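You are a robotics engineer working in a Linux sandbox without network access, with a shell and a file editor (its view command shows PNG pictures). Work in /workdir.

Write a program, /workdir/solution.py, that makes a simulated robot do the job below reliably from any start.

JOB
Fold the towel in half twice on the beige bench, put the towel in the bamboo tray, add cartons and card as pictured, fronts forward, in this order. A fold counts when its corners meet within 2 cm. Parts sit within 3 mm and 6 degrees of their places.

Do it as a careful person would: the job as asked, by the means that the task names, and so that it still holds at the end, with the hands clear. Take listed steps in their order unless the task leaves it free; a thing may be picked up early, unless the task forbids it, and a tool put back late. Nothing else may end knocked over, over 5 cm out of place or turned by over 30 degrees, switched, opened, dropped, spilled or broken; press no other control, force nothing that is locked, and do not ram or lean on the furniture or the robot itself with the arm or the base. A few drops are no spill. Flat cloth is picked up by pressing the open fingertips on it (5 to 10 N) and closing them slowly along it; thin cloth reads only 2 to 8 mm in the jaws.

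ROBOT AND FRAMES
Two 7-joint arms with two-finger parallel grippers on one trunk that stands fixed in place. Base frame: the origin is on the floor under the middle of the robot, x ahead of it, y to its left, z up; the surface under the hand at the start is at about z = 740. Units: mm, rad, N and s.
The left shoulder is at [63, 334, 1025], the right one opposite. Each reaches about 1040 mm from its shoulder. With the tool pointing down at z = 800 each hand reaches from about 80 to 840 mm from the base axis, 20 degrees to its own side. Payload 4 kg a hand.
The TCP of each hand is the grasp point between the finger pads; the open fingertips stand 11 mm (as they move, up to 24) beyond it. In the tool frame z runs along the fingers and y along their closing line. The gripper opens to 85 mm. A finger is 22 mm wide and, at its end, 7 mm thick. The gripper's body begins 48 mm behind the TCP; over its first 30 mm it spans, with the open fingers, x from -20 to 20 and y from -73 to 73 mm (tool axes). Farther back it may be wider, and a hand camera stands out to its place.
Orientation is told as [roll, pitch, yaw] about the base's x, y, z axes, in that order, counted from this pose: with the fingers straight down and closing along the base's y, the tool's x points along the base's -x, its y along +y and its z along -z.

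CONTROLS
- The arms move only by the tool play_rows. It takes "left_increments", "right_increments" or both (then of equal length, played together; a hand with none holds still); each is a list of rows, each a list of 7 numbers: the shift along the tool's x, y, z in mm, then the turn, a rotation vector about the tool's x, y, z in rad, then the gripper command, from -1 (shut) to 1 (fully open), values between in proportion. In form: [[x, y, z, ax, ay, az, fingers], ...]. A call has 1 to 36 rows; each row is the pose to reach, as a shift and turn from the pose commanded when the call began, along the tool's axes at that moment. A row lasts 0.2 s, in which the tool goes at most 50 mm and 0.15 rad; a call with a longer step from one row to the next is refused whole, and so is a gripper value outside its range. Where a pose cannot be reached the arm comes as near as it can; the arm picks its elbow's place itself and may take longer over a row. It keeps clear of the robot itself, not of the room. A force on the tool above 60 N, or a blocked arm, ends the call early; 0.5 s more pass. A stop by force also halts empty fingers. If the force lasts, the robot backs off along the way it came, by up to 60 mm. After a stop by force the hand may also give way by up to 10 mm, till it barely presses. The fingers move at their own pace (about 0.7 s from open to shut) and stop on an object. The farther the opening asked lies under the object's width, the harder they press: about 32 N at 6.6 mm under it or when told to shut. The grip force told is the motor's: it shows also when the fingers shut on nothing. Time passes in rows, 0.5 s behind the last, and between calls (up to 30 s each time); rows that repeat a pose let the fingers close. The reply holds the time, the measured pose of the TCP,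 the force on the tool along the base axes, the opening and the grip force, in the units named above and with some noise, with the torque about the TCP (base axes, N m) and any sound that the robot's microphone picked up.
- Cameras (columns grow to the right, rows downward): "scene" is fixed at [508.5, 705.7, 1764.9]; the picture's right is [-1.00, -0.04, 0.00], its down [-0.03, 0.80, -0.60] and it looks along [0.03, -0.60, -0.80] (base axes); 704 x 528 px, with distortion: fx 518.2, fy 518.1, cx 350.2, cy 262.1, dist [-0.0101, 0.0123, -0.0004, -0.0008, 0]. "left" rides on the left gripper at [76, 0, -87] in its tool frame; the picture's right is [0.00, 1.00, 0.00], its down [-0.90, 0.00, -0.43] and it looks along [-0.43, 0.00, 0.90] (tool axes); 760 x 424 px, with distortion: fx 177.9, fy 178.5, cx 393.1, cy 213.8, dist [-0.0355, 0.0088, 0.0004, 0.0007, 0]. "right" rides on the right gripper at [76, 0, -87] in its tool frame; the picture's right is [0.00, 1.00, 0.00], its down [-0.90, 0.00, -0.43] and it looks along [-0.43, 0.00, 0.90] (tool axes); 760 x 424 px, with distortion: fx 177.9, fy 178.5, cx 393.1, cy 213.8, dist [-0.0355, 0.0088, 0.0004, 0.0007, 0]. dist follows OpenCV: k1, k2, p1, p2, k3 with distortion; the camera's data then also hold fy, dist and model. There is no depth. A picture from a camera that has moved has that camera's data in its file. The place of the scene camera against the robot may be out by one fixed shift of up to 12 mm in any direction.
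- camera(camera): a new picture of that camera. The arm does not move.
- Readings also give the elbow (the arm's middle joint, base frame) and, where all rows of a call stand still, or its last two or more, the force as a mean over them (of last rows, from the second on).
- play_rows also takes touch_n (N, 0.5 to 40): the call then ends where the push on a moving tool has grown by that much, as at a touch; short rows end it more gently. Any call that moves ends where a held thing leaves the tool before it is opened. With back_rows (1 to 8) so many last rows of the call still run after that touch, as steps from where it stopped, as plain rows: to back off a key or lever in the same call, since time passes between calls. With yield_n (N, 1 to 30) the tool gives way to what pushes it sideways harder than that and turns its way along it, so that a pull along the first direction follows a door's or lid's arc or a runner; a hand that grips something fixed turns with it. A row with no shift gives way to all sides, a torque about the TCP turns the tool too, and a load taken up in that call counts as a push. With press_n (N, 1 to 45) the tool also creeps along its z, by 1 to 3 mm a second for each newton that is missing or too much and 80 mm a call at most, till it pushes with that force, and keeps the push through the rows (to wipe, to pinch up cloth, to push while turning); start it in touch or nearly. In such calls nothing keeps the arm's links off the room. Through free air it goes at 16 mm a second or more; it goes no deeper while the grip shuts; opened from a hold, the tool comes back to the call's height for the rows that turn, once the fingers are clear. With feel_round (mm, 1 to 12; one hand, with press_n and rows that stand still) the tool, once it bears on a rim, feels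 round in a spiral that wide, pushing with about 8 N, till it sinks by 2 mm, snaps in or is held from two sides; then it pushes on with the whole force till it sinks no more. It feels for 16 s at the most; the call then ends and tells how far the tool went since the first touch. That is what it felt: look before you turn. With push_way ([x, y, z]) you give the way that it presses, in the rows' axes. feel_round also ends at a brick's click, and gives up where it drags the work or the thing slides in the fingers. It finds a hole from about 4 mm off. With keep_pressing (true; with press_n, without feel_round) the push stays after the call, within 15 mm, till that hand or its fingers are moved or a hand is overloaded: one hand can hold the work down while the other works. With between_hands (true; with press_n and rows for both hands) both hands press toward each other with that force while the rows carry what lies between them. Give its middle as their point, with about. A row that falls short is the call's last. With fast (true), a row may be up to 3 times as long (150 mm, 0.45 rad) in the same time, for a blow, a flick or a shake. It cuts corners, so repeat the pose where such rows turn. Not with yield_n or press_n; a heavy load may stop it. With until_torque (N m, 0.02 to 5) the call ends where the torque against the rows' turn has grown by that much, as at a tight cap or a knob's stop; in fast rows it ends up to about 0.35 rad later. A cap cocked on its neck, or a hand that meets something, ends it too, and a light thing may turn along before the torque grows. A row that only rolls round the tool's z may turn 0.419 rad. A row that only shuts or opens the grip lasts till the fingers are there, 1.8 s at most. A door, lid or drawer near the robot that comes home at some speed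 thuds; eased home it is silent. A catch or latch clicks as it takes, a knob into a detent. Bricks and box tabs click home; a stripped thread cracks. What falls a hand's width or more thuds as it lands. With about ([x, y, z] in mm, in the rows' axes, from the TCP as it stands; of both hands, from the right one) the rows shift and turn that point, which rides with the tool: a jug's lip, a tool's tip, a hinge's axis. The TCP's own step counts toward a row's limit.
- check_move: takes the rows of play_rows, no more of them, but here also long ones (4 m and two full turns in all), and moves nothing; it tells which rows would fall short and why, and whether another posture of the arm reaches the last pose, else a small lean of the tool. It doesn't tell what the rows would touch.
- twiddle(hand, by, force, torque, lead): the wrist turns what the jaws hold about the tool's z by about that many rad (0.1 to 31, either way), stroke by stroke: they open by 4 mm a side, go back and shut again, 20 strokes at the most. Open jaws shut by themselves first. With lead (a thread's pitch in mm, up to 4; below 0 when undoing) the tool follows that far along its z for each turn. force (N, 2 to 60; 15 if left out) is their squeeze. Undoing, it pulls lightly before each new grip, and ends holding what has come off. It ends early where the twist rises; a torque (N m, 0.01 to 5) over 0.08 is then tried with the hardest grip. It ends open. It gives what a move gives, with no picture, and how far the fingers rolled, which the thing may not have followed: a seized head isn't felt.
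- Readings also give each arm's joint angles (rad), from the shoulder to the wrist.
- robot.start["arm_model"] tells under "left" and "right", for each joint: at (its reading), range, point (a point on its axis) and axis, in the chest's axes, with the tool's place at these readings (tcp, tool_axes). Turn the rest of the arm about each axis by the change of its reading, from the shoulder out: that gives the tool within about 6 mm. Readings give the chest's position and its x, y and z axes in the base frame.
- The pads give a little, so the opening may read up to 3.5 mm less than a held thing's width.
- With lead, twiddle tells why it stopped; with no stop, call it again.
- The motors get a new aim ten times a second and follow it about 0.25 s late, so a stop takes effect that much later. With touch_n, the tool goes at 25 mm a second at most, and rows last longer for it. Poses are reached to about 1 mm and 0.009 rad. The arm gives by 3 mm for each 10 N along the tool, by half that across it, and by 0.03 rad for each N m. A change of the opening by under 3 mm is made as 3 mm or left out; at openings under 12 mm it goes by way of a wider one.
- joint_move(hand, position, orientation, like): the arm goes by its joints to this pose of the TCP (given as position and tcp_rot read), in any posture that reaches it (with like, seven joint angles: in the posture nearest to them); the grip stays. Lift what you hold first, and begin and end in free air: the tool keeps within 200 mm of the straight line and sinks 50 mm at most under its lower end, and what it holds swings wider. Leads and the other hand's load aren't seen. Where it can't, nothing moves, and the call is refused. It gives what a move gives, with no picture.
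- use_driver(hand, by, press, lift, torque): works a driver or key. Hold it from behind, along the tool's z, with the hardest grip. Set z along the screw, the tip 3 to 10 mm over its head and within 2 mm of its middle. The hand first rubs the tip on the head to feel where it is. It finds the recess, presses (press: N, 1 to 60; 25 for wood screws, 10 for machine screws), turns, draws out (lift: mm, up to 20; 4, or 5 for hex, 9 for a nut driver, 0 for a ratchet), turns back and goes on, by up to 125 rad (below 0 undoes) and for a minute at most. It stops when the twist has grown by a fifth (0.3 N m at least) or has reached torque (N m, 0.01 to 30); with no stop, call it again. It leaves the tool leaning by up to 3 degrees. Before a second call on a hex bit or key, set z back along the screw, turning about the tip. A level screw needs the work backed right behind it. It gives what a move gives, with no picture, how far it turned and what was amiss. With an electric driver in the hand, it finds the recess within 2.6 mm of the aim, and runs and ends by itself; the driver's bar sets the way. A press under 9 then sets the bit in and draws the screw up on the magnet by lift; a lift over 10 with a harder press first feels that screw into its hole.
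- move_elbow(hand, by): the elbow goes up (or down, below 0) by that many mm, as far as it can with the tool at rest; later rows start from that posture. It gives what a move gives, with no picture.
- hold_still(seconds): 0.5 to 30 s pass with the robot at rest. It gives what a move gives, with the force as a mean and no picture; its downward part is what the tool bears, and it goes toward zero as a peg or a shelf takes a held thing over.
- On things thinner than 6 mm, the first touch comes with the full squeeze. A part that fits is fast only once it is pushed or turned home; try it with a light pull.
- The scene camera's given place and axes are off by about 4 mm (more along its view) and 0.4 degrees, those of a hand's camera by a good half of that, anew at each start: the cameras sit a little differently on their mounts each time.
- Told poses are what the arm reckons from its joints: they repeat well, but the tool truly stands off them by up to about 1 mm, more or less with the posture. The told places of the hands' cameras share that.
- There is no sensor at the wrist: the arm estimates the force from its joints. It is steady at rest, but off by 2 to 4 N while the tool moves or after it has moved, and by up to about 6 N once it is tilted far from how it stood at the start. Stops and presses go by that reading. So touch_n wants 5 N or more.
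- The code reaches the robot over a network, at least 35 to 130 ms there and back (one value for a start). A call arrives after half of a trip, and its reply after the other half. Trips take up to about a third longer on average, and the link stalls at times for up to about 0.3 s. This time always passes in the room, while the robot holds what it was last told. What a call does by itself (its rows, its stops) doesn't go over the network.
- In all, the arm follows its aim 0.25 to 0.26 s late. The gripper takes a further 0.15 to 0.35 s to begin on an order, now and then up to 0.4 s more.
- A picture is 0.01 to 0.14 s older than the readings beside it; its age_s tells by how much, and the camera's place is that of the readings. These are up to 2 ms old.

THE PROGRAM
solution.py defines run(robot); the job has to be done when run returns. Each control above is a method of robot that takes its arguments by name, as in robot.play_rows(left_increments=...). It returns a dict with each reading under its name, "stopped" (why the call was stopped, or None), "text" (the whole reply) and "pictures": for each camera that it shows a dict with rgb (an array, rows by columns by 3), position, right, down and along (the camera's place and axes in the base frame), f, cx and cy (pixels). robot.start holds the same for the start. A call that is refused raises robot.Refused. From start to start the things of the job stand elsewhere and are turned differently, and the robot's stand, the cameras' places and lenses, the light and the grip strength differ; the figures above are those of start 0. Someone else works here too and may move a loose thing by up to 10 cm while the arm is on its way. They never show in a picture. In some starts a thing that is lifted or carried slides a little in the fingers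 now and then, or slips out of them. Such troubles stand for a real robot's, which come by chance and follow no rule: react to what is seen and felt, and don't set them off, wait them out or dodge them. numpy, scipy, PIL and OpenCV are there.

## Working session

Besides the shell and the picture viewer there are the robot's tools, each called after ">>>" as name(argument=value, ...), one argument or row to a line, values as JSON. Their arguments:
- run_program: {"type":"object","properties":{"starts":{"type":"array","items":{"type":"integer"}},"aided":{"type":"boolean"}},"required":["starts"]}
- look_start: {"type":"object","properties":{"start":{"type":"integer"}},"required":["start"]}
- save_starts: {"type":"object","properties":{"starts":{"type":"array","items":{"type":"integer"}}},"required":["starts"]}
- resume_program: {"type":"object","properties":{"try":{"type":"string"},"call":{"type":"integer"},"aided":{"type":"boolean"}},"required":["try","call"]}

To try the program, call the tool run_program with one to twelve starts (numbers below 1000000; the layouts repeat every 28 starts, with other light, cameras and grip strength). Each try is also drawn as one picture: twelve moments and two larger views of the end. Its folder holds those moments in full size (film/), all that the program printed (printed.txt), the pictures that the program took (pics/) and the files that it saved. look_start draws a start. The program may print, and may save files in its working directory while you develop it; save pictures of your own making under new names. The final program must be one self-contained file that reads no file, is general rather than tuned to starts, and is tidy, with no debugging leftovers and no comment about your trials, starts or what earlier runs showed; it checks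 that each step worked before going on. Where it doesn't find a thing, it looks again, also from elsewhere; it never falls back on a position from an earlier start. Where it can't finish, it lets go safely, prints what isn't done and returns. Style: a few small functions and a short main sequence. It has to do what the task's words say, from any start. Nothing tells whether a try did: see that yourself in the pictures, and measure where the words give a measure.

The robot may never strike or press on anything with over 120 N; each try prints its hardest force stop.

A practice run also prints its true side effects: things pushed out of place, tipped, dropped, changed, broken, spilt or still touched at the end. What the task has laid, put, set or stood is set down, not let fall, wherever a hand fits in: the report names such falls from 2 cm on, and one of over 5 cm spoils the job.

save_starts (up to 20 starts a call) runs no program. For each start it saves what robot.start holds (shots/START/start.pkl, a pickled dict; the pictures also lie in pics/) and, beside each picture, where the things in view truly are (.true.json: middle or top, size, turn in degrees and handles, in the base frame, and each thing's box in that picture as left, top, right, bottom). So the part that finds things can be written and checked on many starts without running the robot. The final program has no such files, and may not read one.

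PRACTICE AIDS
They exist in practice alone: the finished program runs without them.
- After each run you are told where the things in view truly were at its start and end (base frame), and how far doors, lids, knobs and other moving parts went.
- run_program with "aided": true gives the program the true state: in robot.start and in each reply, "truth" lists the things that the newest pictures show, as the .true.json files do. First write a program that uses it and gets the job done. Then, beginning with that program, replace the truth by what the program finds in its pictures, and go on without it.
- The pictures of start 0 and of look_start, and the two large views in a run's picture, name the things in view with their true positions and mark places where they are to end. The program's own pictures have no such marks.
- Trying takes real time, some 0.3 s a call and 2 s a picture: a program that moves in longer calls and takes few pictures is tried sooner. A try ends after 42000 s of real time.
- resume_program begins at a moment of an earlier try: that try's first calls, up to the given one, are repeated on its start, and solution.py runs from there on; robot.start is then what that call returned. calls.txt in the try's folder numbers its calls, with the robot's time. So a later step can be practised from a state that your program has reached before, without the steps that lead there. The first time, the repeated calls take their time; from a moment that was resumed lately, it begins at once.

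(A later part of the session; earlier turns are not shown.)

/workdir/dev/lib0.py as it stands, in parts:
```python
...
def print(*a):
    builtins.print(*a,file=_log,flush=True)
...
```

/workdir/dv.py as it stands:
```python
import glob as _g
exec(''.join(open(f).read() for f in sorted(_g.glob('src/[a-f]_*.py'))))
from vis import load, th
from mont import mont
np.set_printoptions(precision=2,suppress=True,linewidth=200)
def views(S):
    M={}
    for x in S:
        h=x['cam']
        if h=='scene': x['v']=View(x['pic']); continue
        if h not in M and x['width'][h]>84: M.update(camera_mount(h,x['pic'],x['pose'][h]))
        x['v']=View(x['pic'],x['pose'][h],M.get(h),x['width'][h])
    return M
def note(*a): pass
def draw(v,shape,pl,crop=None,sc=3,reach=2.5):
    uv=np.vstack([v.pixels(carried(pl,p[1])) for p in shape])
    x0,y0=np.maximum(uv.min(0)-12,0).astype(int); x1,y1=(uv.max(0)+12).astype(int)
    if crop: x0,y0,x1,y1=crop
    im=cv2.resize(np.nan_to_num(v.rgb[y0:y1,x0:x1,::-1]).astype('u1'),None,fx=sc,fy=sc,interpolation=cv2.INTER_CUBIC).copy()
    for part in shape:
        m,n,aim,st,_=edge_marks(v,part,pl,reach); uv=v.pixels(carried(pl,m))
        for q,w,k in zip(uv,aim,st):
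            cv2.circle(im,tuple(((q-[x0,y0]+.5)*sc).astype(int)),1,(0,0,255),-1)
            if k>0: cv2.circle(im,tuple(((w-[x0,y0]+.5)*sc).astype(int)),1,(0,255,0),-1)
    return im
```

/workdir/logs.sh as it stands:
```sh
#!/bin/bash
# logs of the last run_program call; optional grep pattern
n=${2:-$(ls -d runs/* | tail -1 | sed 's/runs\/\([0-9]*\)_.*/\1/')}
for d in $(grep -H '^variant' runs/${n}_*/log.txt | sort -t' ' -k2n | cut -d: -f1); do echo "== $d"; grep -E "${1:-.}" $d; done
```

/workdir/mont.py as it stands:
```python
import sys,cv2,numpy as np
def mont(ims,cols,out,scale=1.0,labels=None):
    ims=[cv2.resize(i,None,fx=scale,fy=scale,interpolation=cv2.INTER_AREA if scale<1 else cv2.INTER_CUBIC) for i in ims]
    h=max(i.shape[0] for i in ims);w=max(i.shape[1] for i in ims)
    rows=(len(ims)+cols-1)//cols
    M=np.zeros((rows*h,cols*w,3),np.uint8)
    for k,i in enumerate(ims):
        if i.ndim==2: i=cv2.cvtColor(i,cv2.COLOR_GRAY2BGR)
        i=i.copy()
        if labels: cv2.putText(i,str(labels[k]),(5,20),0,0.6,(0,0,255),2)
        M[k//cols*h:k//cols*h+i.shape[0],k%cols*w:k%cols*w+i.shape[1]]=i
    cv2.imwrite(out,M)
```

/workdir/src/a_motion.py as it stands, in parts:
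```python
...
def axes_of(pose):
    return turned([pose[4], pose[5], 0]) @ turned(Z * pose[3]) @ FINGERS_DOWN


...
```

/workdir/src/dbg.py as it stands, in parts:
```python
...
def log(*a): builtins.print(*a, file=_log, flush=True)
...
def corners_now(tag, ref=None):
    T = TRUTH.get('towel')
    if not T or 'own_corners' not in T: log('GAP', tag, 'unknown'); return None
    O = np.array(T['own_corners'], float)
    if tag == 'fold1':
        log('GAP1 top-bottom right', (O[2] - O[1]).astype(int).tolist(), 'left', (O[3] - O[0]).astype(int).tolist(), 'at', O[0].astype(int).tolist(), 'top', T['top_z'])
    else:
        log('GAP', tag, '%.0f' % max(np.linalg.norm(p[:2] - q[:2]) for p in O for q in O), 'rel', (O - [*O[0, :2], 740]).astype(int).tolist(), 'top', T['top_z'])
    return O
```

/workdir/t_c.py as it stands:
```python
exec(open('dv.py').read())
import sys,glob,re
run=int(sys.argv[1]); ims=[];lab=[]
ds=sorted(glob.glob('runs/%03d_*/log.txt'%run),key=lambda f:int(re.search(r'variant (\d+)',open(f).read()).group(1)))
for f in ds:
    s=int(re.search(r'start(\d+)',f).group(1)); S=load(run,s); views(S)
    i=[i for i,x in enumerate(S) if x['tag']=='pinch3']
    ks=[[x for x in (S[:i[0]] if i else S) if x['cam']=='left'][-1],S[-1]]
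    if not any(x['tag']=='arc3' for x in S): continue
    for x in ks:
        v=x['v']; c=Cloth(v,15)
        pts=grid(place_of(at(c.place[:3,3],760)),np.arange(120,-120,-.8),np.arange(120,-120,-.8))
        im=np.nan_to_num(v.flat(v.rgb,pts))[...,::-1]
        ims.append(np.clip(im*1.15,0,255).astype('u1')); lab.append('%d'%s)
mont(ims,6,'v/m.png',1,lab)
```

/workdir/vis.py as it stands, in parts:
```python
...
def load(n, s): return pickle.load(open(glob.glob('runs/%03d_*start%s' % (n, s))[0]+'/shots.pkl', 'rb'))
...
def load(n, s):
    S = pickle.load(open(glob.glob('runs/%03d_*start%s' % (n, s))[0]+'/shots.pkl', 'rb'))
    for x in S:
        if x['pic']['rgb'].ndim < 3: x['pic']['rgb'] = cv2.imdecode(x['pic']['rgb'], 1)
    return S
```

>>> run_program(
  starts=[14,15,0,1,3,4,5,6,7,8,9,10],
  aided=true,
)

```text
start 14: the program ran to its end; ended at 145 s after 82 calls; force stops 0; side effects: none; picture: runs/022_start14/film.png
truly, at the start (base frame, mm): towel middle [747.0, 225.0, 743.0], its own corners [[573.0, 363.0, 745.0], [608.0, 51.0, 743.0], [923.0, 89.0, 743.0], [887.0, 399.0, 743.0]], 100% lying open; beige bench top [865.0, 70.0, 740.0], turned -90.0 degrees; bamboo tray top [623.0, -152.0, 745.0], turned -90.0 degrees; price card middle [521.0, -297.0, 776.0], turned -176.0 degrees; small cream carton middle [690.0, -330.0, 785.0], turned 152.0 degrees; large wash carton middle [504.0, -381.0, 807.0], turned 176.0 degrees; price card rest middle [521.0, -297.0, 751.0], turned -176.0 degrees; bamboo tray middle [644.0, -152.0, 755.0], turned -90.0 degrees
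truly, at the end (base frame, mm): towel middle [619.0, -149.0, 759.0], its own corners [[691.0, -88.0, 748.0], [698.0, -74.0, 767.0], [690.0, -58.0, 750.0], [698.0, -89.0, 753.0]], 27% lying open; beige bench top [865.0, 70.0, 740.0], turned -90.0 degrees; bamboo tray top [623.0, -152.0, 745.0], turned -90.0 degrees; price card middle [521.0, -297.0, 776.0], turned -176.0 degrees; small cream carton middle [690.0, -330.0, 785.0], turned 152.0 degrees; large wash carton middle [504.0, -381.0, 807.0], turned 176.0 degrees; bamboo tray middle [644.0, -152.0, 755.0], turned -90.0 degrees; price card rest middle [521.0, -297.0, 751.0], turned -176.0 degrees

start 15: the program ran to its end; ended at 135 s after 61 calls; force stops 0; side effects: none; picture: runs/022_start15/film.png
truly, at the start (base frame, mm): towel middle [677.0, 185.0, 743.0], its own corners [[532.0, 354.0, 745.0], [508.0, 41.0, 743.0], [825.0, 18.0, 743.0], [847.0, 330.0, 743.0]], 100% lying open; beige bench top [865.0, 20.0, 740.0], turned -90.0 degrees; bamboo tray top [623.0, -202.0, 745.0], turned -90.0 degrees; price card middle [544.0, -380.0, 776.0], turned -177.0 degrees; small cream carton middle [765.0, -378.0, 785.0], turned -124.0 degrees; large wash carton middle [665.0, -380.0, 807.0], turned -45.0 degrees; bamboo tray middle [644.0, -202.0, 755.0], turned -90.0 degrees
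truly, at the end (base frame, mm): towel middle [621.0, -182.0, 761.0], its own corners [[709.0, -106.0, 748.0], [710.0, -250.0, 748.0], [689.0, -92.0, 782.0], [715.0, -128.0, 752.0]], 26% lying open; beige bench top [865.0, 20.0, 740.0], turned -90.0 degrees; bamboo tray top [623.0, -202.0, 745.0], turned -90.0 degrees; price card middle [544.0, -380.0, 776.0], turned -177.0 degrees; small cream carton middle [765.0, -378.0, 785.0], turned -124.0 degrees; large wash carton middle [665.0, -380.0, 807.0], turned -45.0 degrees; bamboo tray middle [644.0, -202.0, 755.0], turned -90.0 degrees; price card rest middle [544.0, -380.0, 751.0], turned -177.0 degrees; leaflet middle [1059.0, -142.0, 873.0], turned -108.0 degrees

start 0: the program ran to its end; ended at 146 s after 50 calls; force stops 0; side effects: face towel is still touched; picture: runs/022_start0/film.png
truly, at the start (base frame, mm): towel middle [617.0, 112.0, 743.0], its own corners [[423.0, 222.0, 745.0], [506.0, -81.0, 743.0], [812.0, 5.0, 743.0], [728.0, 306.0, 743.0]], 100% lying open; beige bench top [815.0, -30.0, 740.0], turned -90.0 degrees; bamboo tray top [573.0, -252.0, 745.0], turned -90.0 degrees; price card middle [474.0, -442.0, 776.0], turned 169.0 degrees; small cream carton middle [756.0, -421.0, 785.0], turned 124.0 degrees; large wash carton middle [592.0, -397.0, 807.0], turned -86.0 degrees; price card rest middle [474.0, -442.0, 751.0], turned 169.0 degrees; bamboo tray middle [594.0, -252.0, 755.0], turned -90.0 degrees
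truly, at the end (base frame, mm): towel middle [546.0, 231.0, 753.0], its own corners [[615.0, 323.0, 743.0], [653.0, 186.0, 750.0], [576.0, 349.0, 743.0], [624.0, 312.0, 748.0]], 31% lying open; beige bench top [815.0, -30.0, 740.0], turned -90.0 degrees; bamboo tray top [573.0, -252.0, 745.0], turned -90.0 degrees; price card middle [474.0, -442.0, 776.0], turned 169.0 degrees; small cream carton middle [756.0, -421.0, 785.0], turned 124.0 degrees; large wash carton middle [592.0, -397.0, 807.0], turned -86.0 degrees
NOT DONE stopped in row 6 (right hand): the held thing left the tool; the commanded pose is now the measured one

start 1: the program ran to its end; ended at 122 s after 58 calls; force stops 0; side effects: none; picture: runs/022_start1/film.png
truly, at the start (base frame, mm): towel middle [524.0, 121.0, 743.0], its own corners [[333.0, 235.0, 745.0], [408.0, -69.0, 743.0], [716.0, 8.0, 743.0], [640.0, 312.0, 743.0]], 100% lying open; beige bench top [715.0, -30.0, 740.0], turned -90.0 degrees; bamboo tray top [473.0, -252.0, 745.0], turned -90.0 degrees; price card middle [403.0, -424.0, 776.0], turned 172.0 degrees; small cream carton middle [722.0, -379.0, 785.0], turned 31.0 degrees; large wash carton middle [497.0, -431.0, 807.0], turned 138.0 degrees; price card rest middle [403.0, -424.0, 751.0], turned 172.0 degrees; header card middle [715.0, -689.0, 841.0], turned 0.0 degrees; bamboo tray middle [494.0, -252.0, 755.0], turned -90.0 degrees; lane divider middle [715.0, -730.0, 798.0], turned 0.0 degrees; card rest middle [715.0, -710.0, 755.0], turned 0.0 degrees; new bud box middle [630.0, -835.0, 778.0], turned -86.0 degrees
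truly, at the end (base frame, mm): towel middle [471.0, -255.0, 758.0], its own corners [[543.0, -179.0, 748.0], [549.0, -186.0, 767.0], [540.0, -160.0, 750.0], [548.0, -190.0, 754.0]], 27% lying open; beige bench top [715.0, -30.0, 740.0], turned -90.0 degrees; bamboo tray top [473.0, -252.0, 745.0], turned -90.0 degrees; price card middle [403.0, -424.0, 776.0], turned 172.0 degrees; small cream carton middle [722.0, -379.0, 785.0], turned 31.0 degrees; large wash carton middle [497.0, -431.0, 807.0], turned 138.0 degrees; bamboo tray middle [494.0, -252.0, 755.0], turned -90.0 degrees; price card rest middle [403.0, -424.0, 751.0], turned 172.0 degrees

start 3: the program ran to its end; ended at 112 s after 58 calls; force stops 0; side effects: none; picture: runs/022_start3/film.png
truly, at the start (base frame, mm): towel middle [526.0, 126.0, 743.0], its own corners [[338.0, 245.0, 745.0], [405.0, -61.0, 743.0], [715.0, 9.0, 743.0], [647.0, 314.0, 743.0]], 100% lying open; beige bench top [715.0, -30.0, 740.0], turned -90.0 degrees; bamboo tray top [473.0, -252.0, 745.0], turned -90.0 degrees; price card middle [388.0, -424.0, 776.0], turned 162.0 degrees; small cream carton middle [663.0, -411.0, 785.0], turned 87.0 degrees; large wash carton middle [511.0, -423.0, 807.0], turned 144.0 degrees; price card rest middle [388.0, -424.0, 751.0], turned 162.0 degrees; bamboo tray middle [494.0, -252.0, 755.0], turned -90.0 degrees; header card middle [715.0, -689.0, 841.0], turned 0.0 degrees
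truly, at the end (base frame, mm): towel middle [470.0, -257.0, 759.0], its own corners [[545.0, -180.0, 748.0], [534.0, -187.0, 767.0], [528.0, -161.0, 751.0], [553.0, -192.0, 753.0]], 28% lying open; beige bench top [715.0, -30.0, 740.0], turned -90.0 degrees; bamboo tray top [473.0, -252.0, 745.0], turned -90.0 degrees; price card middle [388.0, -424.0, 776.0], turned 162.0 degrees; small cream carton middle [663.0, -411.0, 785.0], turned 87.0 degrees; large wash carton middle [511.0, -423.0, 807.0], turned 144.0 degrees; bamboo tray middle [494.0, -252.0, 755.0], turned -90.0 degrees; price card rest middle [388.0, -424.0, 751.0], turned 162.0 degrees

start 4: the program ran to its end; ended at 111 s after 59 calls; force stops 0; side effects: none; picture: runs/022_start4/film.png
truly, at the start (base frame, mm): towel middle [578.0, 143.0, 743.0], its own corners [[384.0, 252.0, 745.0], [468.0, -51.0, 743.0], [772.0, 36.0, 747.0], [688.0, 337.0, 743.0]], 100% lying open; beige bench top [715.0, 20.0, 740.0], turned -90.0 degrees; bamboo tray top [473.0, -202.0, 745.0], turned -90.0 degrees; price card middle [404.0, -374.0, 776.0], turned -147.0 degrees; small cream carton middle [732.0, -422.0, 785.0], turned -94.0 degrees; large wash carton middle [579.0, -371.0, 807.0], turned -95.0 degrees; new bud box middle [630.0, -785.0, 778.0], turned -86.0 degrees; bamboo tray middle [494.0, -202.0, 755.0], turned -90.0 degrees; header card middle [715.0, -639.0, 841.0], turned 0.0 degrees; price card rest middle [404.0, -374.0, 751.0], turned -147.0 degrees
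truly, at the end (base frame, mm): towel middle [472.0, -199.0, 762.0], its own corners [[544.0, -140.0, 748.0], [540.0, -122.0, 765.0], [541.0, -110.0, 749.0], [548.0, -137.0, 753.0]], 24% lying open; beige bench top [715.0, 20.0, 740.0], turned -90.0 degrees; bamboo tray top [473.0, -202.0, 745.0], turned -90.0 degrees; price card middle [404.0, -374.0, 776.0], turned -147.0 degrees; small cream carton middle [732.0, -422.0, 785.0], turned -94.0 degrees; large wash carton middle [579.0, -371.0, 807.0], turned -95.0 degrees; bamboo tray middle [493.0, -202.0, 755.0], turned -90.0 degrees; price card rest middle [404.0, -374.0, 751.0], turned -147.0 degrees; leaflet middle [900.0, -143.0, 873.0], turned -74.0 degrees

start 5: the program ran to its end; ended at 120 s after 62 calls; force stops 0; side effects: none; picture: runs/022_start5/film.png
truly, at the start (base frame, mm): towel middle [650.0, 209.0, 743.0], its own corners [[480.0, 353.0, 745.0], [505.0, 40.0, 743.0], [822.0, 67.0, 743.0], [795.0, 379.0, 743.0]], 100% lying open; beige bench top [865.0, 20.0, 740.0], turned -90.0 degrees; bamboo tray top [623.0, -202.0, 745.0], turned -90.0 degrees; price card middle [555.0, -375.0, 776.0], turned 157.0 degrees; small cream carton middle [759.0, -373.0, 785.0], turned 21.0 degrees; large wash carton middle [654.0, -386.0, 807.0], turned -5.0 degrees
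truly, at the end (base frame, mm): towel middle [619.0, -204.0, 759.0], its own corners [[689.0, -143.0, 748.0], [694.0, -129.0, 764.0], [694.0, -109.0, 748.0], [696.0, -148.0, 752.0]], 27% lying open; beige bench top [865.0, 20.0, 740.0], turned -90.0 degrees; bamboo tray top [623.0, -202.0, 745.0], turned -90.0 degrees; price card middle [555.0, -375.0, 776.0], turned 157.0 degrees; small cream carton middle [759.0, -373.0, 785.0], turned 21.0 degrees; large wash carton middle [654.0, -386.0, 807.0], turned -5.0 degrees; bamboo tray middle [644.0, -202.0, 755.0], turned -90.0 degrees; price card rest middle [555.0, -375.0, 751.0], turned 157.0 degrees

start 6: the program ran to its end; ended at 119 s after 59 calls; force stops 0; side effects: none; picture: runs/022_start6/film.png
truly, at the start (base frame, mm): towel middle [623.0, 165.0, 743.0], its own corners [[454.0, 309.0, 745.0], [478.0, -4.0, 743.0], [795.0, 23.0, 743.0], [768.0, 334.0, 743.0]], 100% lying open; beige bench top [765.0, 20.0, 740.0], turned -90.0 degrees; bamboo tray top [523.0, -202.0, 745.0], turned -90.0 degrees; price card middle [552.0, -389.0, 776.0], turned 165.0 degrees; small cream carton middle [698.0, -367.0, 785.0], turned -73.0 degrees; large wash carton middle [422.0, -434.0, 807.0], turned -178.0 degrees; price card rest middle [552.0, -389.0, 751.0], turned 165.0 degrees; bamboo tray middle [544.0, -202.0, 755.0], turned -90.0 degrees; header card middle [765.0, -639.0, 841.0], turned 0.0 degrees
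truly, at the end (base frame, mm): towel middle [522.0, -202.0, 763.0], its own corners [[593.0, -146.0, 748.0], [593.0, -131.0, 766.0], [597.0, -119.0, 749.0], [602.0, -147.0, 753.0]], 23% lying open; beige bench top [765.0, 20.0, 740.0], turned -90.0 degrees; bamboo tray top [523.0, -202.0, 745.0], turned -90.0 degrees; price card middle [552.0, -389.0, 776.0], turned 165.0 degrees; small cream carton middle [698.0, -367.0, 785.0], turned -73.0 degrees; large wash carton middle [422.0, -434.0, 807.0], turned -178.0 degrees; bamboo tray middle [543.0, -202.0, 755.0], turned -90.0 degrees; price card rest middle [552.0, -389.0, 751.0], turned 165.0 degrees; leaflet middle [925.0, -77.0, 873.0], turned -94.0 degrees

start 7: the program ran to its end; ended at 111 s after 59 calls; force stops 0; side effects: none; picture: runs/022_start7/film.png
truly, at the start (base frame, mm): towel middle [504.0, 204.0, 743.0], its own corners [[318.0, 326.0, 745.0], [381.0, 18.0, 743.0], [692.0, 84.0, 743.0], [627.0, 390.0, 743.0]], 100% lying open; beige bench top [665.0, 20.0, 740.0], turned -90.0 degrees; bamboo tray top [423.0, -202.0, 745.0], turned -90.0 degrees; price card middle [328.0, -382.0, 776.0], turned -167.0 degrees; small cream carton middle [472.0, -424.0, 785.0], turned -136.0 degrees; large wash carton middle [609.0, -399.0, 807.0], turned -103.0 degrees; new bud box middle [580.0, -785.0, 778.0], turned -86.0 degrees; bamboo tray middle [444.0, -202.0, 755.0], turned -90.0 degrees; leaflet middle [865.0, -66.0, 873.0], turned -78.0 degrees; header card middle [665.0, -639.0, 841.0], turned 0.0 degrees
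truly, at the end (base frame, mm): towel middle [419.0, -209.0, 764.0], its own corners [[490.0, -153.0, 748.0], [498.0, -146.0, 755.0], [472.0, -117.0, 748.0], [497.0, -168.0, 753.0]], 22% lying open; beige bench top [665.0, 20.0, 740.0], turned -90.0 degrees; bamboo tray top [423.0, -202.0, 745.0], turned -90.0 degrees; price card middle [328.0, -382.0, 776.0], turned -167.0 degrees; small cream carton middle [472.0, -424.0, 785.0], turned -136.0 degrees; large wash carton middle [609.0, -399.0, 807.0], turned -103.0 degrees; bamboo tray middle [444.0, -202.0, 755.0], turned -90.0 degrees; price card rest middle [328.0, -382.0, 751.0], turned -167.0 degrees

start 8: the program ran to its end; ended at 117 s after 61 calls; force stops 0; side effects: none; picture: runs/022_start8/film.png
truly, at the start (base frame, mm): towel middle [609.0, 125.0, 743.0], its own corners [[422.0, 245.0, 745.0], [487.0, -62.0, 743.0], [798.0, 7.0, 743.0], [731.0, 312.0, 743.0]], 100% lying open; beige bench top [765.0, -30.0, 740.0], turned -90.0 degrees; bamboo tray top [523.0, -252.0, 745.0], turned -90.0 degrees; price card middle [487.0, -408.0, 776.0], turned 180.0 degrees; small cream carton middle [753.0, -345.0, 785.0], turned -110.0 degrees; large wash carton middle [617.0, -409.0, 807.0], turned -164.0 degrees; price card rest middle [487.0, -408.0, 751.0], turned 180.0 degrees; bamboo tray middle [544.0, -252.0, 755.0], turned -90.0 degrees; header card middle [765.0, -689.0, 841.0], turned 0.0 degrees
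truly, at the end (base frame, mm): towel middle [523.0, -248.0, 764.0], its own corners [[590.0, -178.0, 748.0], [594.0, -182.0, 766.0], [579.0, -155.0, 755.0], [601.0, -189.0, 753.0]], 23% lying open; beige bench top [765.0, -30.0, 740.0], turned -90.0 degrees; bamboo tray top [523.0, -252.0, 745.0], turned -90.0 degrees; price card middle [487.0, -408.0, 776.0], turned 180.0 degrees; small cream carton middle [753.0, -345.0, 785.0], turned -110.0 degrees; large wash carton middle [617.0, -409.0, 807.0], turned -164.0 degrees; bamboo tray middle [544.0, -252.0, 755.0], turned -90.0 degrees; price card rest middle [487.0, -408.0, 751.0], turned 180.0 degrees

start 9: the program ran to its end; ended at 116 s after 62 calls; force stops 0; side effects: none; picture: runs/022_start9/film.png
truly, at the start (base frame, mm): towel middle [494.0, 117.0, 743.0], its own corners [[324.0, 260.0, 745.0], [350.0, -53.0, 743.0], [667.0, -24.0, 743.0], [638.0, 288.0, 743.0]], 100% lying open; beige bench top [665.0, -80.0, 740.0], turned -90.0 degrees; bamboo tray top [423.0, -302.0, 745.0], turned -90.0 degrees; price card middle [330.0, -455.0, 776.0], turned -166.0 degrees; small cream carton middle [513.0, -485.0, 785.0], turned -134.0 degrees; large wash carton middle [638.0, -426.0, 807.0], turned 122.0 degrees; price card rest middle [330.0, -455.0, 751.0], turned -166.0 degrees; bamboo tray middle [444.0, -302.0, 755.0], turned -90.0 degrees; header card middle [665.0, -739.0, 841.0], turned 0.0 degrees; lane divider middle [665.0, -780.0, 798.0], turned 0.0 degrees; card rest middle [665.0, -760.0, 755.0], turned 0.0 degrees
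truly, at the end (base frame, mm): towel middle [420.0, -302.0, 758.0], its own corners [[490.0, -233.0, 748.0], [497.0, -232.0, 770.0], [487.0, -204.0, 748.0], [498.0, -237.0, 752.0]], 27% lying open; beige bench top [665.0, -80.0, 740.0], turned -90.0 degrees; bamboo tray top [423.0, -302.0, 745.0], turned -90.0 degrees; price card middle [330.0, -455.0, 776.0], turned -166.0 degrees; small cream carton middle [513.0, -485.0, 785.0], turned -134.0 degrees; large wash carton middle [638.0, -426.0, 807.0], turned 122.0 degrees; bamboo tray middle [444.0, -302.0, 755.0], turned -90.0 degrees; price card rest middle [330.0, -455.0, 751.0], turned -166.0 degrees

start 10: the program ran to its end; ended at 115 s after 58 calls; force stops 0; side effects: none; picture: runs/022_start10/film.png
truly, at the start (base frame, mm): towel middle [507.0, 238.0, 743.0], its own corners [[329.0, 371.0, 745.0], [373.0, 60.0, 743.0], [687.0, 107.0, 743.0], [641.0, 416.0, 743.0]], 100% lying open; beige bench top [665.0, 120.0, 740.0], turned -90.0 degrees; bamboo tray top [423.0, -102.0, 745.0], turned -90.0 degrees; price card middle [335.0, -291.0, 776.0], turned 174.0 degrees; small cream carton middle [667.0, -275.0, 785.0], turned 3.0 degrees; large wash carton middle [585.0, -337.0, 807.0], turned 108.0 degrees; bamboo tray middle [444.0, -102.0, 755.0], turned -90.0 degrees; price card rest middle [335.0, -291.0, 751.0], turned 174.0 degrees; header card middle [665.0, -539.0, 841.0], turned 0.0 degrees; leaflet middle [868.0, -73.0, 873.0], turned -83.0 degrees
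truly, at the end (base frame, mm): towel middle [421.0, -98.0, 762.0], its own corners [[488.0, -34.0, 748.0], [488.0, -26.0, 766.0], [486.0, -4.0, 748.0], [493.0, -37.0, 752.0]], 24% lying open; beige bench top [665.0, 120.0, 740.0], turned -90.0 degrees; bamboo tray top [423.0, -102.0, 745.0], turned -90.0 degrees; price card middle [335.0, -291.0, 776.0], turned 174.0 degrees; small cream carton middle [667.0, -275.0, 785.0], turned 3.0 degrees; large wash carton middle [585.0, -337.0, 807.0], turned 108.0 degrees; bamboo tray middle [444.0, -102.0, 755.0], turned -90.0 degrees; price card rest middle [335.0, -291.0, 751.0], turned 174.0 degrees
```

```bash
cd /workdir; ./logs.sh 'GAP|!|Error|# par|# w|> pinch|in tray' | sed "s/top-bottom //; s/# par {'m': 3, 'sk': 12, 'off': 0, 'h': 28,//; s/ at \[[^]]*\]//; s/, /,/g" | awk '/^GAP1/{g=g" | "$3$5; next} {if(g){print "F1"g; g=""}; print}' | grep -v 'GAP arc3\|GAP over'
```

```text
== runs/022_start10/log.txt
 'a': 26,'W2': 34,'al': 10,'F2': 10,'be': 0,'back': 23,'mode': 2,'q': 50,'W': 70,'F': 15}
> pinch = 3.20
F1 | [3,0,7][5,-1,5] | [3,0,7][5,0,5] | [3,0,7][5,0,5] | [3,0,7][5,0,5] | [3,0,7][5,0,5]
> pinch = 7.20
GAP arc1 289 rel [[0,0,3],[-12,-287,78],[-8,-289,91],[5,0,8]] top 842.0
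# w 5.2
GAP fold2 40 rel [[0,0,3],[-7,17,21],[-5,38,3],[5,-1,9]] top 783.0
> pinch = 18.40
GAP pinch3 39 rel [[0,0,3],[-8,15,22],[-7,37,3],[5,0,9]] top 788.0
GAP tray 34 rel [[0,0,8],[0,8,26],[-2,30,8],[5,-3,12]] top 793.0
# in tray [-3.3  7.9] 2.4 moved [0.4 0. ]
== runs/022_start9/log.txt
 'a': 32,'W2': 40,'al': 10,'F2': 10,'be': 0,'back': 29,'mode': 2,'q': 45,'W': 60,'F': 18}
> pinch = 3.60
F1 | [-4,-6,6][8,-4,5] | [-3,-6,6][8,-4,5] | [-3,-6,6][8,-4,5] | [-4,-6,6][8,-5,5] | [-4,-6,6][8,-5,5]
> pinch = 10.80
GAP arc1 302 rel [[0,0,3],[3,-296,70],[-6,-302,79],[7,-5,8]] top 833.0
# w 10.4
GAP fold2 40 rel [[0,0,3],[0,6,24],[-7,32,3],[7,-5,7]] top 783.0
> pinch = 16.40
GAP pinch3 39 rel [[0,0,3],[1,4,25],[-9,31,4],[9,-4,8]] top 786.0
GAP tray 35 rel [[0,0,8],[7,1,30],[-3,29,8],[8,-4,12]] top 782.0
# in tray [-0.7  2.4] -0.1 moved [0.1 0.1]
== runs/022_start6/log.txt
 'a': 22,'W2': 30,'al': 8,'F2': 16,'be': 0,'back': 19,'mode': 2,'q': 55,'W': 80,'F': 15}
> pinch = 3.60
F1 | [4,1,7][6,0,5] | [3,1,7][6,0,5] | [3,1,7][6,0,5] | [3,1,7][6,0,5] | [3,1,7][6,0,5]
> pinch = 7.60
GAP arc1 294 rel [[0,0,3],[-8,-294,74],[-7,-294,82],[6,0,8]] top 834.0
# w 4.8
GAP fold2 32 rel [[0,0,3],[-3,17,21],[-3,32,7],[6,1,8]] top 772.0
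> pinch = 21.30
GAP pinch3 33 rel [[0,0,3],[-8,16,24],[-7,31,7],[6,1,9]] top 792.0
GAP tray 28 rel [[0,0,8],[0,15,26],[4,27,9],[9,-1,13]] top 793.0
# in tray [0.3 9.4] -0.7 moved [-0.2 -0.5]
== runs/022_start7/log.txt
 'a': 30,'W2': 44,'al': 6,'F2': 16,'be': 0,'back': 27,'mode': 2,'q': 50,'W': 70,'F': 15}
> pinch = 3.50
F1 | [-15,-10,5][7,-12,5] | [-14,-11,6][6,-12,5] | [-14,-11,6][6,-12,5] | [-16,-11,6][6,-12,5] | [-16,-11,6][6,-12,5]
> pinch = 7.90
GAP arc1 287 rel [[0,0,3],[-9,-285,80],[-29,-286,100],[6,-12,8]] top 842.0
# w 4.0
GAP fold2 60 rel [[0,0,3],[6,15,14],[-16,44,3],[6,-12,9]] top 774.0
> pinch = 17.60
GAP pinch3 56 rel [[0,0,3],[2,13,12],[-20,38,4],[8,-11,9]] top 787.0
GAP tray 57 rel [[0,0,8],[8,7,15],[-18,36,8],[7,-15,13]] top 796.0
# in tray [-6.4  7.5] 1.3 moved [0.1 0.1]
== runs/022_start1/log.txt
 'a': 26,'W2': 34,'al': 10,'F2': 10,'be': -20,'back': 23,'mode': 2,'q': 45,'W': 60,'F': 18}
> pinch = 4.00
F1 | [-4,-4,6][3,-4,5] | [-3,-4,6][4,-4,5] | [-3,-4,6][4,-4,5] | [-3,-4,6][4,-4,5] | [-3,-4,6][4,-4,5]
> pinch = 7.20
GAP arc1 293 rel [[0,0,3],[-8,-291,73],[-10,-293,91],[4,-4,8]] top 841.0
# w 5.2
GAP fold2 34 rel [[0,0,3],[-1,4,21],[-6,27,8],[4,-5,8]] top 776.0
> pinch = 14.00
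GAP pinch3 33 rel [[0,0,3],[-3,2,22],[-8,27,9],[4,-4,8]] top 784.0
GAP tray 31 rel [[0,0,8],[6,-7,27],[-3,19,10],[5,-11,14]] top 782.0
# in tray [-1.5  0. ] -0.1 moved [0.1 0.1]
== runs/022_start8/log.txt
 'a': 32,'W2': 40,'al': 10,'F2': 10,'be': -20,'back': 29,'mode': 2,'q': 55,'W': 80,'F': 15}
> pinch = 4.80
F1 | [-7,-7,6][9,-6,4] | [-7,-7,6][9,-5,4] | [-7,-7,6][9,-5,4] | [-7,-6,6][9,-5,4] | [-7,-6,6][9,-5,4]
> pinch = 9.20
GAP arc1 295 rel [[0,0,3],[1,-290,71],[-12,-295,87],[9,-6,7]] top 838.0
# w 8.4
GAP fold2 44 rel [[0,0,3],[4,8,20],[-10,34,3],[9,-6,7]] top 773.0
> pinch = 22.40
GAP pinch3 46 rel [[0,0,3],[-1,7,24],[-19,32,11],[10,-4,7]] top 792.0
GAP tray 40 rel [[0,0,8],[4,-4,26],[-11,23,15],[11,-11,13]] top 794.0
# in tray [ 0.6 15.3] -2.9 moved [-0.2 -0.2]
== runs/022_start4/log.txt
 'a': 22,'W2': 30,'al': 8,'F2': 16,'be': -20,'back': 19,'mode': 2,'q': 50,'W': 70,'F': 15}
> pinch = 3.60
F1 | [4,1,7][4,1,5] | [4,0,6][4,1,5] | [4,0,6][4,1,5] | [4,0,6][4,1,5] | [4,0,6][4,1,5]
> pinch = 6.50
GAP arc1 289 rel [[0,0,3],[-5,-288,79],[-2,-286,88],[4,1,8]] top 835.0
# w 4.0
GAP fold2 31 rel [[0,0,3],[-6,16,20],[-6,30,7],[4,1,9]] top 771.0
> pinch = 18.00
GAP pinch3 30 rel [[0,0,3],[-10,16,21],[-9,29,7],[4,2,9]] top 788.0
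GAP tray 30 rel [[0,0,8],[-4,18,25],[-3,30,9],[4,3,13]] top 791.0
# in tray [-3.1 11.7] 0.1 moved [-0.2  0.1]
== runs/022_start5/log.txt
 'a': 30,'W2': 44,'al': 6,'F2': 16,'be': -20,'back': 27,'mode': 2,'q': 45,'W': 60,'F': 18}
> pinch = 3.60
F1 | [3,0,6][4,0,5] | [3,0,6][4,0,5] | [3,0,6][4,0,5] | [3,0,6][4,0,5] | [3,0,6][4,0,5]
> pinch = 7.60
GAP arc1 298 rel [[0,0,3],[-21,-297,67],[-13,-287,89],[4,0,8]] top 836.0
# w 6.3
GAP fold2 44 rel [[0,0,3],[-10,26,20],[-6,42,3],[4,-1,9]] top 773.0
> pinch = 16.80
GAP pinch3 42 rel [[0,0,3],[-11,25,22],[-7,40,3],[4,-1,9]] top 787.0
GAP tray 39 rel [[0,0,8],[5,14,24],[5,34,8],[7,-5,12]] top 782.0
# in tray [-2.2  2.1] 0.0 moved [-0.1 -0.1]
== runs/022_start0/log.txt
 'a': 26,'W2': 34,'al': 10,'F2': 10,'be': -38,'back': 23,'mode': 2,'q': 55,'W': 80,'F': 15}
> pinch = 4.80
F1 | [-14,-12,5][9,-12,5] | [-15,-11,6][9,-11,5] | [-15,-11,6][9,-11,5] | [-15,-11,6][8,-12,5] | [-15,-11,6][8,-12,5]
> pinch = 7.60
GAP arc1 317 rel [[0,0,3],[-8,-317,3],[-25,-292,95],[9,-13,8]] top 838.0
# w 2.8
GAP fold2 209 rel [[0,0,3],[40,-163,3],[-39,30,6],[9,-13,8]] top 782.0
> pinch = 86.80
GAP pinch3 173 rel [[0,0,3],[25,-133,15],[-39,28,3],[9,-12,8]] top 793.0
! NOT DONE stopped in row 6 (right hand): the held thing left the tool; the commanded pose is now the measured one
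== runs/022_start14/log.txt
 'a': 32,'W2': 40,'al': 10,'F2': 10,'be': -38,'back': 29,'mode': 2,'q': 50,'W': 70,'F': 15}
> pinch = 5.20
F1 | [5,0,7][6,0,5] | [5,0,6][6,0,5] | [5,0,6][6,0,5] | [5,1,6][6,0,5] | [5,1,6][6,0,5]
> pinch = 5.60
GAP arc1 303 rel [[0,0,3],[-30,-301,49],[-14,-297,79],[5,0,8]] top 842.0
# w 4.8
GAP fold2 34 rel [[0,0,3],[3,15,23],[-5,32,9],[5,0,9]] top 771.0
> pinch = 18.50
GAP pinch3 33 rel [[0,0,3],[3,15,23],[-7,30,9],[6,0,9]] top 786.0
GAP tray 32 rel [[0,0,8],[7,14,27],[-1,30,10],[7,-1,13]] top 780.0
# in tray [-5.1  5.7] -1.3 moved [ 0.3 -0.2]
== runs/022_start15/log.txt
 'a': 22,'W2': 30,'al': 8,'F2': 16,'be': -38,'back': 19,'mode': 2,'q': 45,'W': 60,'F': 18}
> pinch = 4.80
F1 | [-24,-13,5][7,-14,5] | [-23,-12,5][7,-14,5] | [-23,-12,5][7,-14,5] | [-23,-12,5][7,-14,5] | [-23,-12,5][7,-14,5]
> pinch = 6.00
GAP arc1 319 rel [[0,0,3],[7,-319,3],[-19,-283,101],[6,-14,8]] top 841.0
# w 2.9
GAP fold2 210 rel [[0,0,3],[49,-156,3],[-42,33,7],[6,-14,8]] top 785.0
> pinch = 12.40
GAP pinch3 192 rel [[0,0,3],[41,-144,19],[-44,28,3],[8,-13,8]] top 788.0
GAP tray 159 rel [[0,0,8],[1,-144,8],[-20,14,42],[6,-22,12]] top 791.0
# in tray [ 4.9 38.8] -7.9 moved [-0.   0.3]
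== runs/022_start3/log.txt
 'a': 30,'W2': 44,'al': 6,'F2': 16,'be': -38,'back': 27,'mode': 2,'q': 55,'W': 80,'F': 15}
> pinch = 4.30
F1 | [-4,-6,6][9,-5,4] | [-4,-6,6][9,-5,4] | [-4,-6,6][9,-5,4] | [-4,-6,6][9,-5,4] | [-4,-6,6][9,-5,4]
> pinch = 9.70
GAP arc1 289 rel [[0,0,3],[-3,-289,72],[-9,-285,94],[9,-6,7]] top 838.0
# w 7.6
GAP fold2 50 rel [[0,0,3],[-12,5,21],[-25,31,3],[9,-6,7]] top 783.0
> pinch = 18.10
GAP pinch3 53 rel [[0,0,3],[-21,3,31],[-32,27,19],[10,-5,7]] top 790.0
GAP tray 40 rel [[0,0,8],[-11,-7,27],[-17,19,11],[8,-12,13]] top 784.0
# in tray [-1.1 -0.1] 0.1 moved [ 0.3 -0.2]
```

```bash
cd /workdir && cat > t_e.py <<'EOF'
exec(open('dv.py').read())
import sys,glob,re
R=[]
for run in sys.argv[1:]:
  for f in sorted(glob.glob('runs/%s_*/log.txt'%run)):
    L=open(f).read().split('\n'); ii=[k for k,l in enumerate(L) if l.startswith('# seen')]
    g=[l for l in L if l.startswith('GAP1')]
    if not ii or not g: continue
    i=ii[-1]; s=int(re.search(r'start(\d+)',f).group(1)); S=load(int(run),s)
    x=[x for x in S if 'fold_once' in x['tag'] or 'listcomp' in x['tag']][0]
    T=x['truth']; T=T.get('things') if isinstance(T,dict) else T
    O=np.array([t for t in T if 'own_corners' in t][0]['own_corners'],float)[:,:2]
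    c=O.mean(0); u=(O[2]+O[3]-O[0]-O[1]); u/=np.linalg.norm(u); v=np.array([-u[1],u[0]])
    rows=[l for l in L[i+1:i+9] if ' | ' in l and 'press_n' in l]
    out=[]
    for l in (rows[0],rows[-1]):
        for m in re.findall(r'[lr] \[([^\]]*)\]',l):
            p=np.array([*map(float,m.split(',')),0]); tip=(p[:3]+axes_of(p)@[-11,0,23.5])[:2]-c; out.append(tip@u)
    seen=np.array(re.findall(r'[-\d.]+',L[i])[:3],float)
    r,l=[np.array(m.split(','),float) for m in re.findall(r'(?:right|left) \[([^\]]*)\]',g[0])]
    R.append((run,s,out[0],out[1],out[2],out[3],(seen[:2]-c)@u,(seen[:2]-c)@v,seen[2]-np.degrees(np.arctan2(u[1],u[0])),l[0],r[0],r[1],' '.join('%s/%s'%m for m in re.findall(r'w=([\d.]+) ff=([\d.]+)',rows[-1]))))
for r in sorted(R,key=lambda r:r[3]+r[5]): print('%s %2d  pinch L %.1f R %.1f > L %.1f R %.1f | err %.1f %.1f %.1f | off L %d R %d dy %d | %s'%r)
EOF
python3 t_e.py 019 020 021 022
```

```text
019 22  pinch L 2.6 R 0.2 > L 2.6 R 0.3 | err -1.5 0.4 -0.6 | off L 3 R 0 dy 0 | 3.1/42.9 3.7/43.0
019  2  pinch L 3.2 R 1.7 > L 3.2 R 2.0 | err -1.5 0.5 -0.4 | off L 5 R 4 dy 3 | 5.1/6.4 4.8/7.7
020  5  pinch L 4.3 R 1.6 > L 4.6 R 2.1 | err -0.7 -1.6 -0.1 | off L 5 R 3 dy 0 | 5.3/6.2 5.0/8.6
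020  8  pinch L 2.3 R 1.4 > L 2.1 R 2.5 | err -1.6 -0.7 -0.1 | off L 6 R -7 dy -6 | 5.2/4.4 4.8/5.5
019 21  pinch L 2.0 R 2.0 > L 2.0 R 2.0 | err -1.0 -0.1 -0.1 | off L 4 R 3 dy 1 | 4.8/6.7 3.6/26.5
022  3  pinch L 2.3 R 2.1 > L 2.1 R 2.3 | err -0.6 -1.4 -0.1 | off L 9 R -4 dy -6 | 4.9/7.8 4.3/7.1
019  9  pinch L 0.8 R 1.6 > L -0.2 R 2.9 | err -2.5 -0.3 0.1 | off L 4 R 4 dy 1 | 4.0/28.2 5.6/4.4
022  9  pinch L -0.1 R 1.7 > L 0.9 R 2.9 | err -2.7 -0.4 0.2 | off L 8 R -4 dy -6 | 3.6/27.8 5.6/4.6
020  3  pinch L 3.1 R 2.3 > L 3.0 R 2.4 | err -1.2 -1.2 -0.2 | off L 8 R -11 dy -9 | 4.3/8.2 4.9/7.2
022  8  pinch L 1.5 R 1.8 > L 2.4 R 3.2 | err -1.7 -0.4 -0.1 | off L 9 R -7 dy -7 | 5.2/3.0 4.8/5.3
022 14  pinch L 3.0 R 2.3 > L 4.0 R 3.4 | err -0.5 -1.3 -0.1 | off L 6 R 5 dy 0 | 5.2/4.7 5.2/5.6
020  6  pinch L 2.9 R 2.6 > L 2.9 R 3.1 | err -1.4 -0.8 0.1 | off L 7 R 4 dy 0 | 5.5/4.5 5.5/3.7
022  4  pinch L 1.7 R 3.0 > L 1.9 R 3.0 | err -0.9 -1.0 -0.1 | off L 4 R 4 dy 1 | 3.6/35.9 4.0/12.4
022  6  pinch L 3.9 R 3.0 > L 4.8 R 3.0 | err -1.1 -0.7 -0.0 | off L 6 R 4 dy 1 | 3.6/20.9 5.5/3.0
020  9  pinch L 3.1 R 3.5 > L 2.9 R 2.8 | err -0.7 -1.9 0.2 | off L 7 R 8 dy -1 | 4.8/6.8 5.2/4.8
020 14  pinch L 3.0 R 2.6 > L 3.0 R 3.7 | err -1.6 -0.3 0.2 | off L 8 R 5 dy -1 | 4.8/5.0 3.6/23.5
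020 10  pinch L 4.2 R 3.6 > L 3.2 R 2.8 | err -0.1 -0.8 -0.2 | off L 10 R -6 dy -7 | 4.9/5.9 6.8/8.2
022 10  pinch L 3.7 R 2.6 > L 3.2 R 3.8 | err -0.4 -0.8 -0.2 | off L 5 R 3 dy 0 | 3.2/40.7 3.6/41.0
019 23  pinch L 3.2 R 2.7 > L 4.2 R 3.7 | err -1.2 -1.0 0.0 | off L 10 R -2 dy -5 | 5.3/4.7 5.3/5.0
022  5  pinch L 2.3 R 2.6 > L 3.3 R 4.0 | err -1.4 -1.0 0.0 | off L 4 R 3 dy 0 | 3.6/32.7 5.0/7.8
019  7  pinch L 2.3 R 3.1 > L 2.2 R 3.6 | err -0.9 -0.3 0.3 | off L 7 R 5 dy 1 | 5.3/4.1 5.3/3.5
020  4  pinch L 4.3 R 3.9 > L 4.2 R 3.7 | err -0.4 -1.5 -0.3 | off L 7 R 5 dy 2 | 4.9/5.3 4.9/6.1
020  7  pinch L 3.4 R 3.8 > L 3.6 R 4.0 | err 0.2 -0.1 0.4 | off L 9 R -14 dy -11 | 4.4/8.8 4.0/27.4
021 15  pinch L 3.8 R 3.9 > L 4.8 R 3.8 | err -0.2 -0.8 0.1 | off L 7 R 7 dy 0 | 4.8/4.9 5.5/3.8
022  1  pinch L 5.9 R 4.3 > L 5.3 R 4.3 | err 1.3 -2.1 -0.2 | off L 3 R -4 dy -4 | 4.0/9.0 4.4/6.3
019  5  pinch L 2.3 R 3.9 > L 3.3 R 4.9 | err -0.9 -1.5 0.1 | off L 5 R -7 dy -5 | 3.6/32.8 4.3/8.3
022  7  pinch L 2.3 R 3.8 > L 2.1 R 5.4 | err -0.3 -0.1 0.4 | off L 7 R -15 dy -10 | 3.5/27.9 4.0/28.1
020  1  pinch L 4.9 R 4.2 > L 5.3 R 5.1 | err 1.5 -2.1 -0.3 | off L 4 R 4 dy -1 | 4.4/9.7 4.4/6.1
019 16  pinch L 2.8 R 5.3 > L 3.7 R 4.3 | err 0.9 -1.6 0.2 | off L 9 R -7 dy -8 | 4.7/7.3 4.7/5.0
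019  1  pinch L 4.9 R 4.4 > L 5.3 R 5.4 | err 1.3 -2.2 -0.2 | off L 7 R -6 dy -7 | 5.2/4.7 4.4/5.9
022  0  pinch L 4.3 R 4.2 > L 4.1 R 5.7 | err 0.0 -1.6 -0.0 | off L 9 R -14 dy -12 | 4.8/9.0 4.8/8.1
019  0  pinch L 5.2 R 5.1 > L 5.0 R 5.3 | err 0.0 -1.6 0.1 | off L 7 R -14 dy -8 | 4.8/3.2 4.8/8.1
020  0  pinch L 5.2 R 5.1 > L 5.0 R 6.3 | err 0.3 -2.0 0.1 | off L 7 R -17 dy -13 | 5.2/6.9 4.8/8.8
022 15  pinch L 4.5 R 6.8 > L 5.5 R 7.8 | err 2.0 0.6 0.6 | off L 7 R -24 dy -13 | 4.8/4.2 5.2/3.9
020 15  pinch L 5.6 R 7.8 > L 5.6 R 9.8 | err 2.1 0.3 0.5 | off L 7 R -24 dy -11 | 5.2/4.0 3.1/22.1
```

```bash
cd /workdir && python3 t_c.py 22
```

```text
(no output)
```

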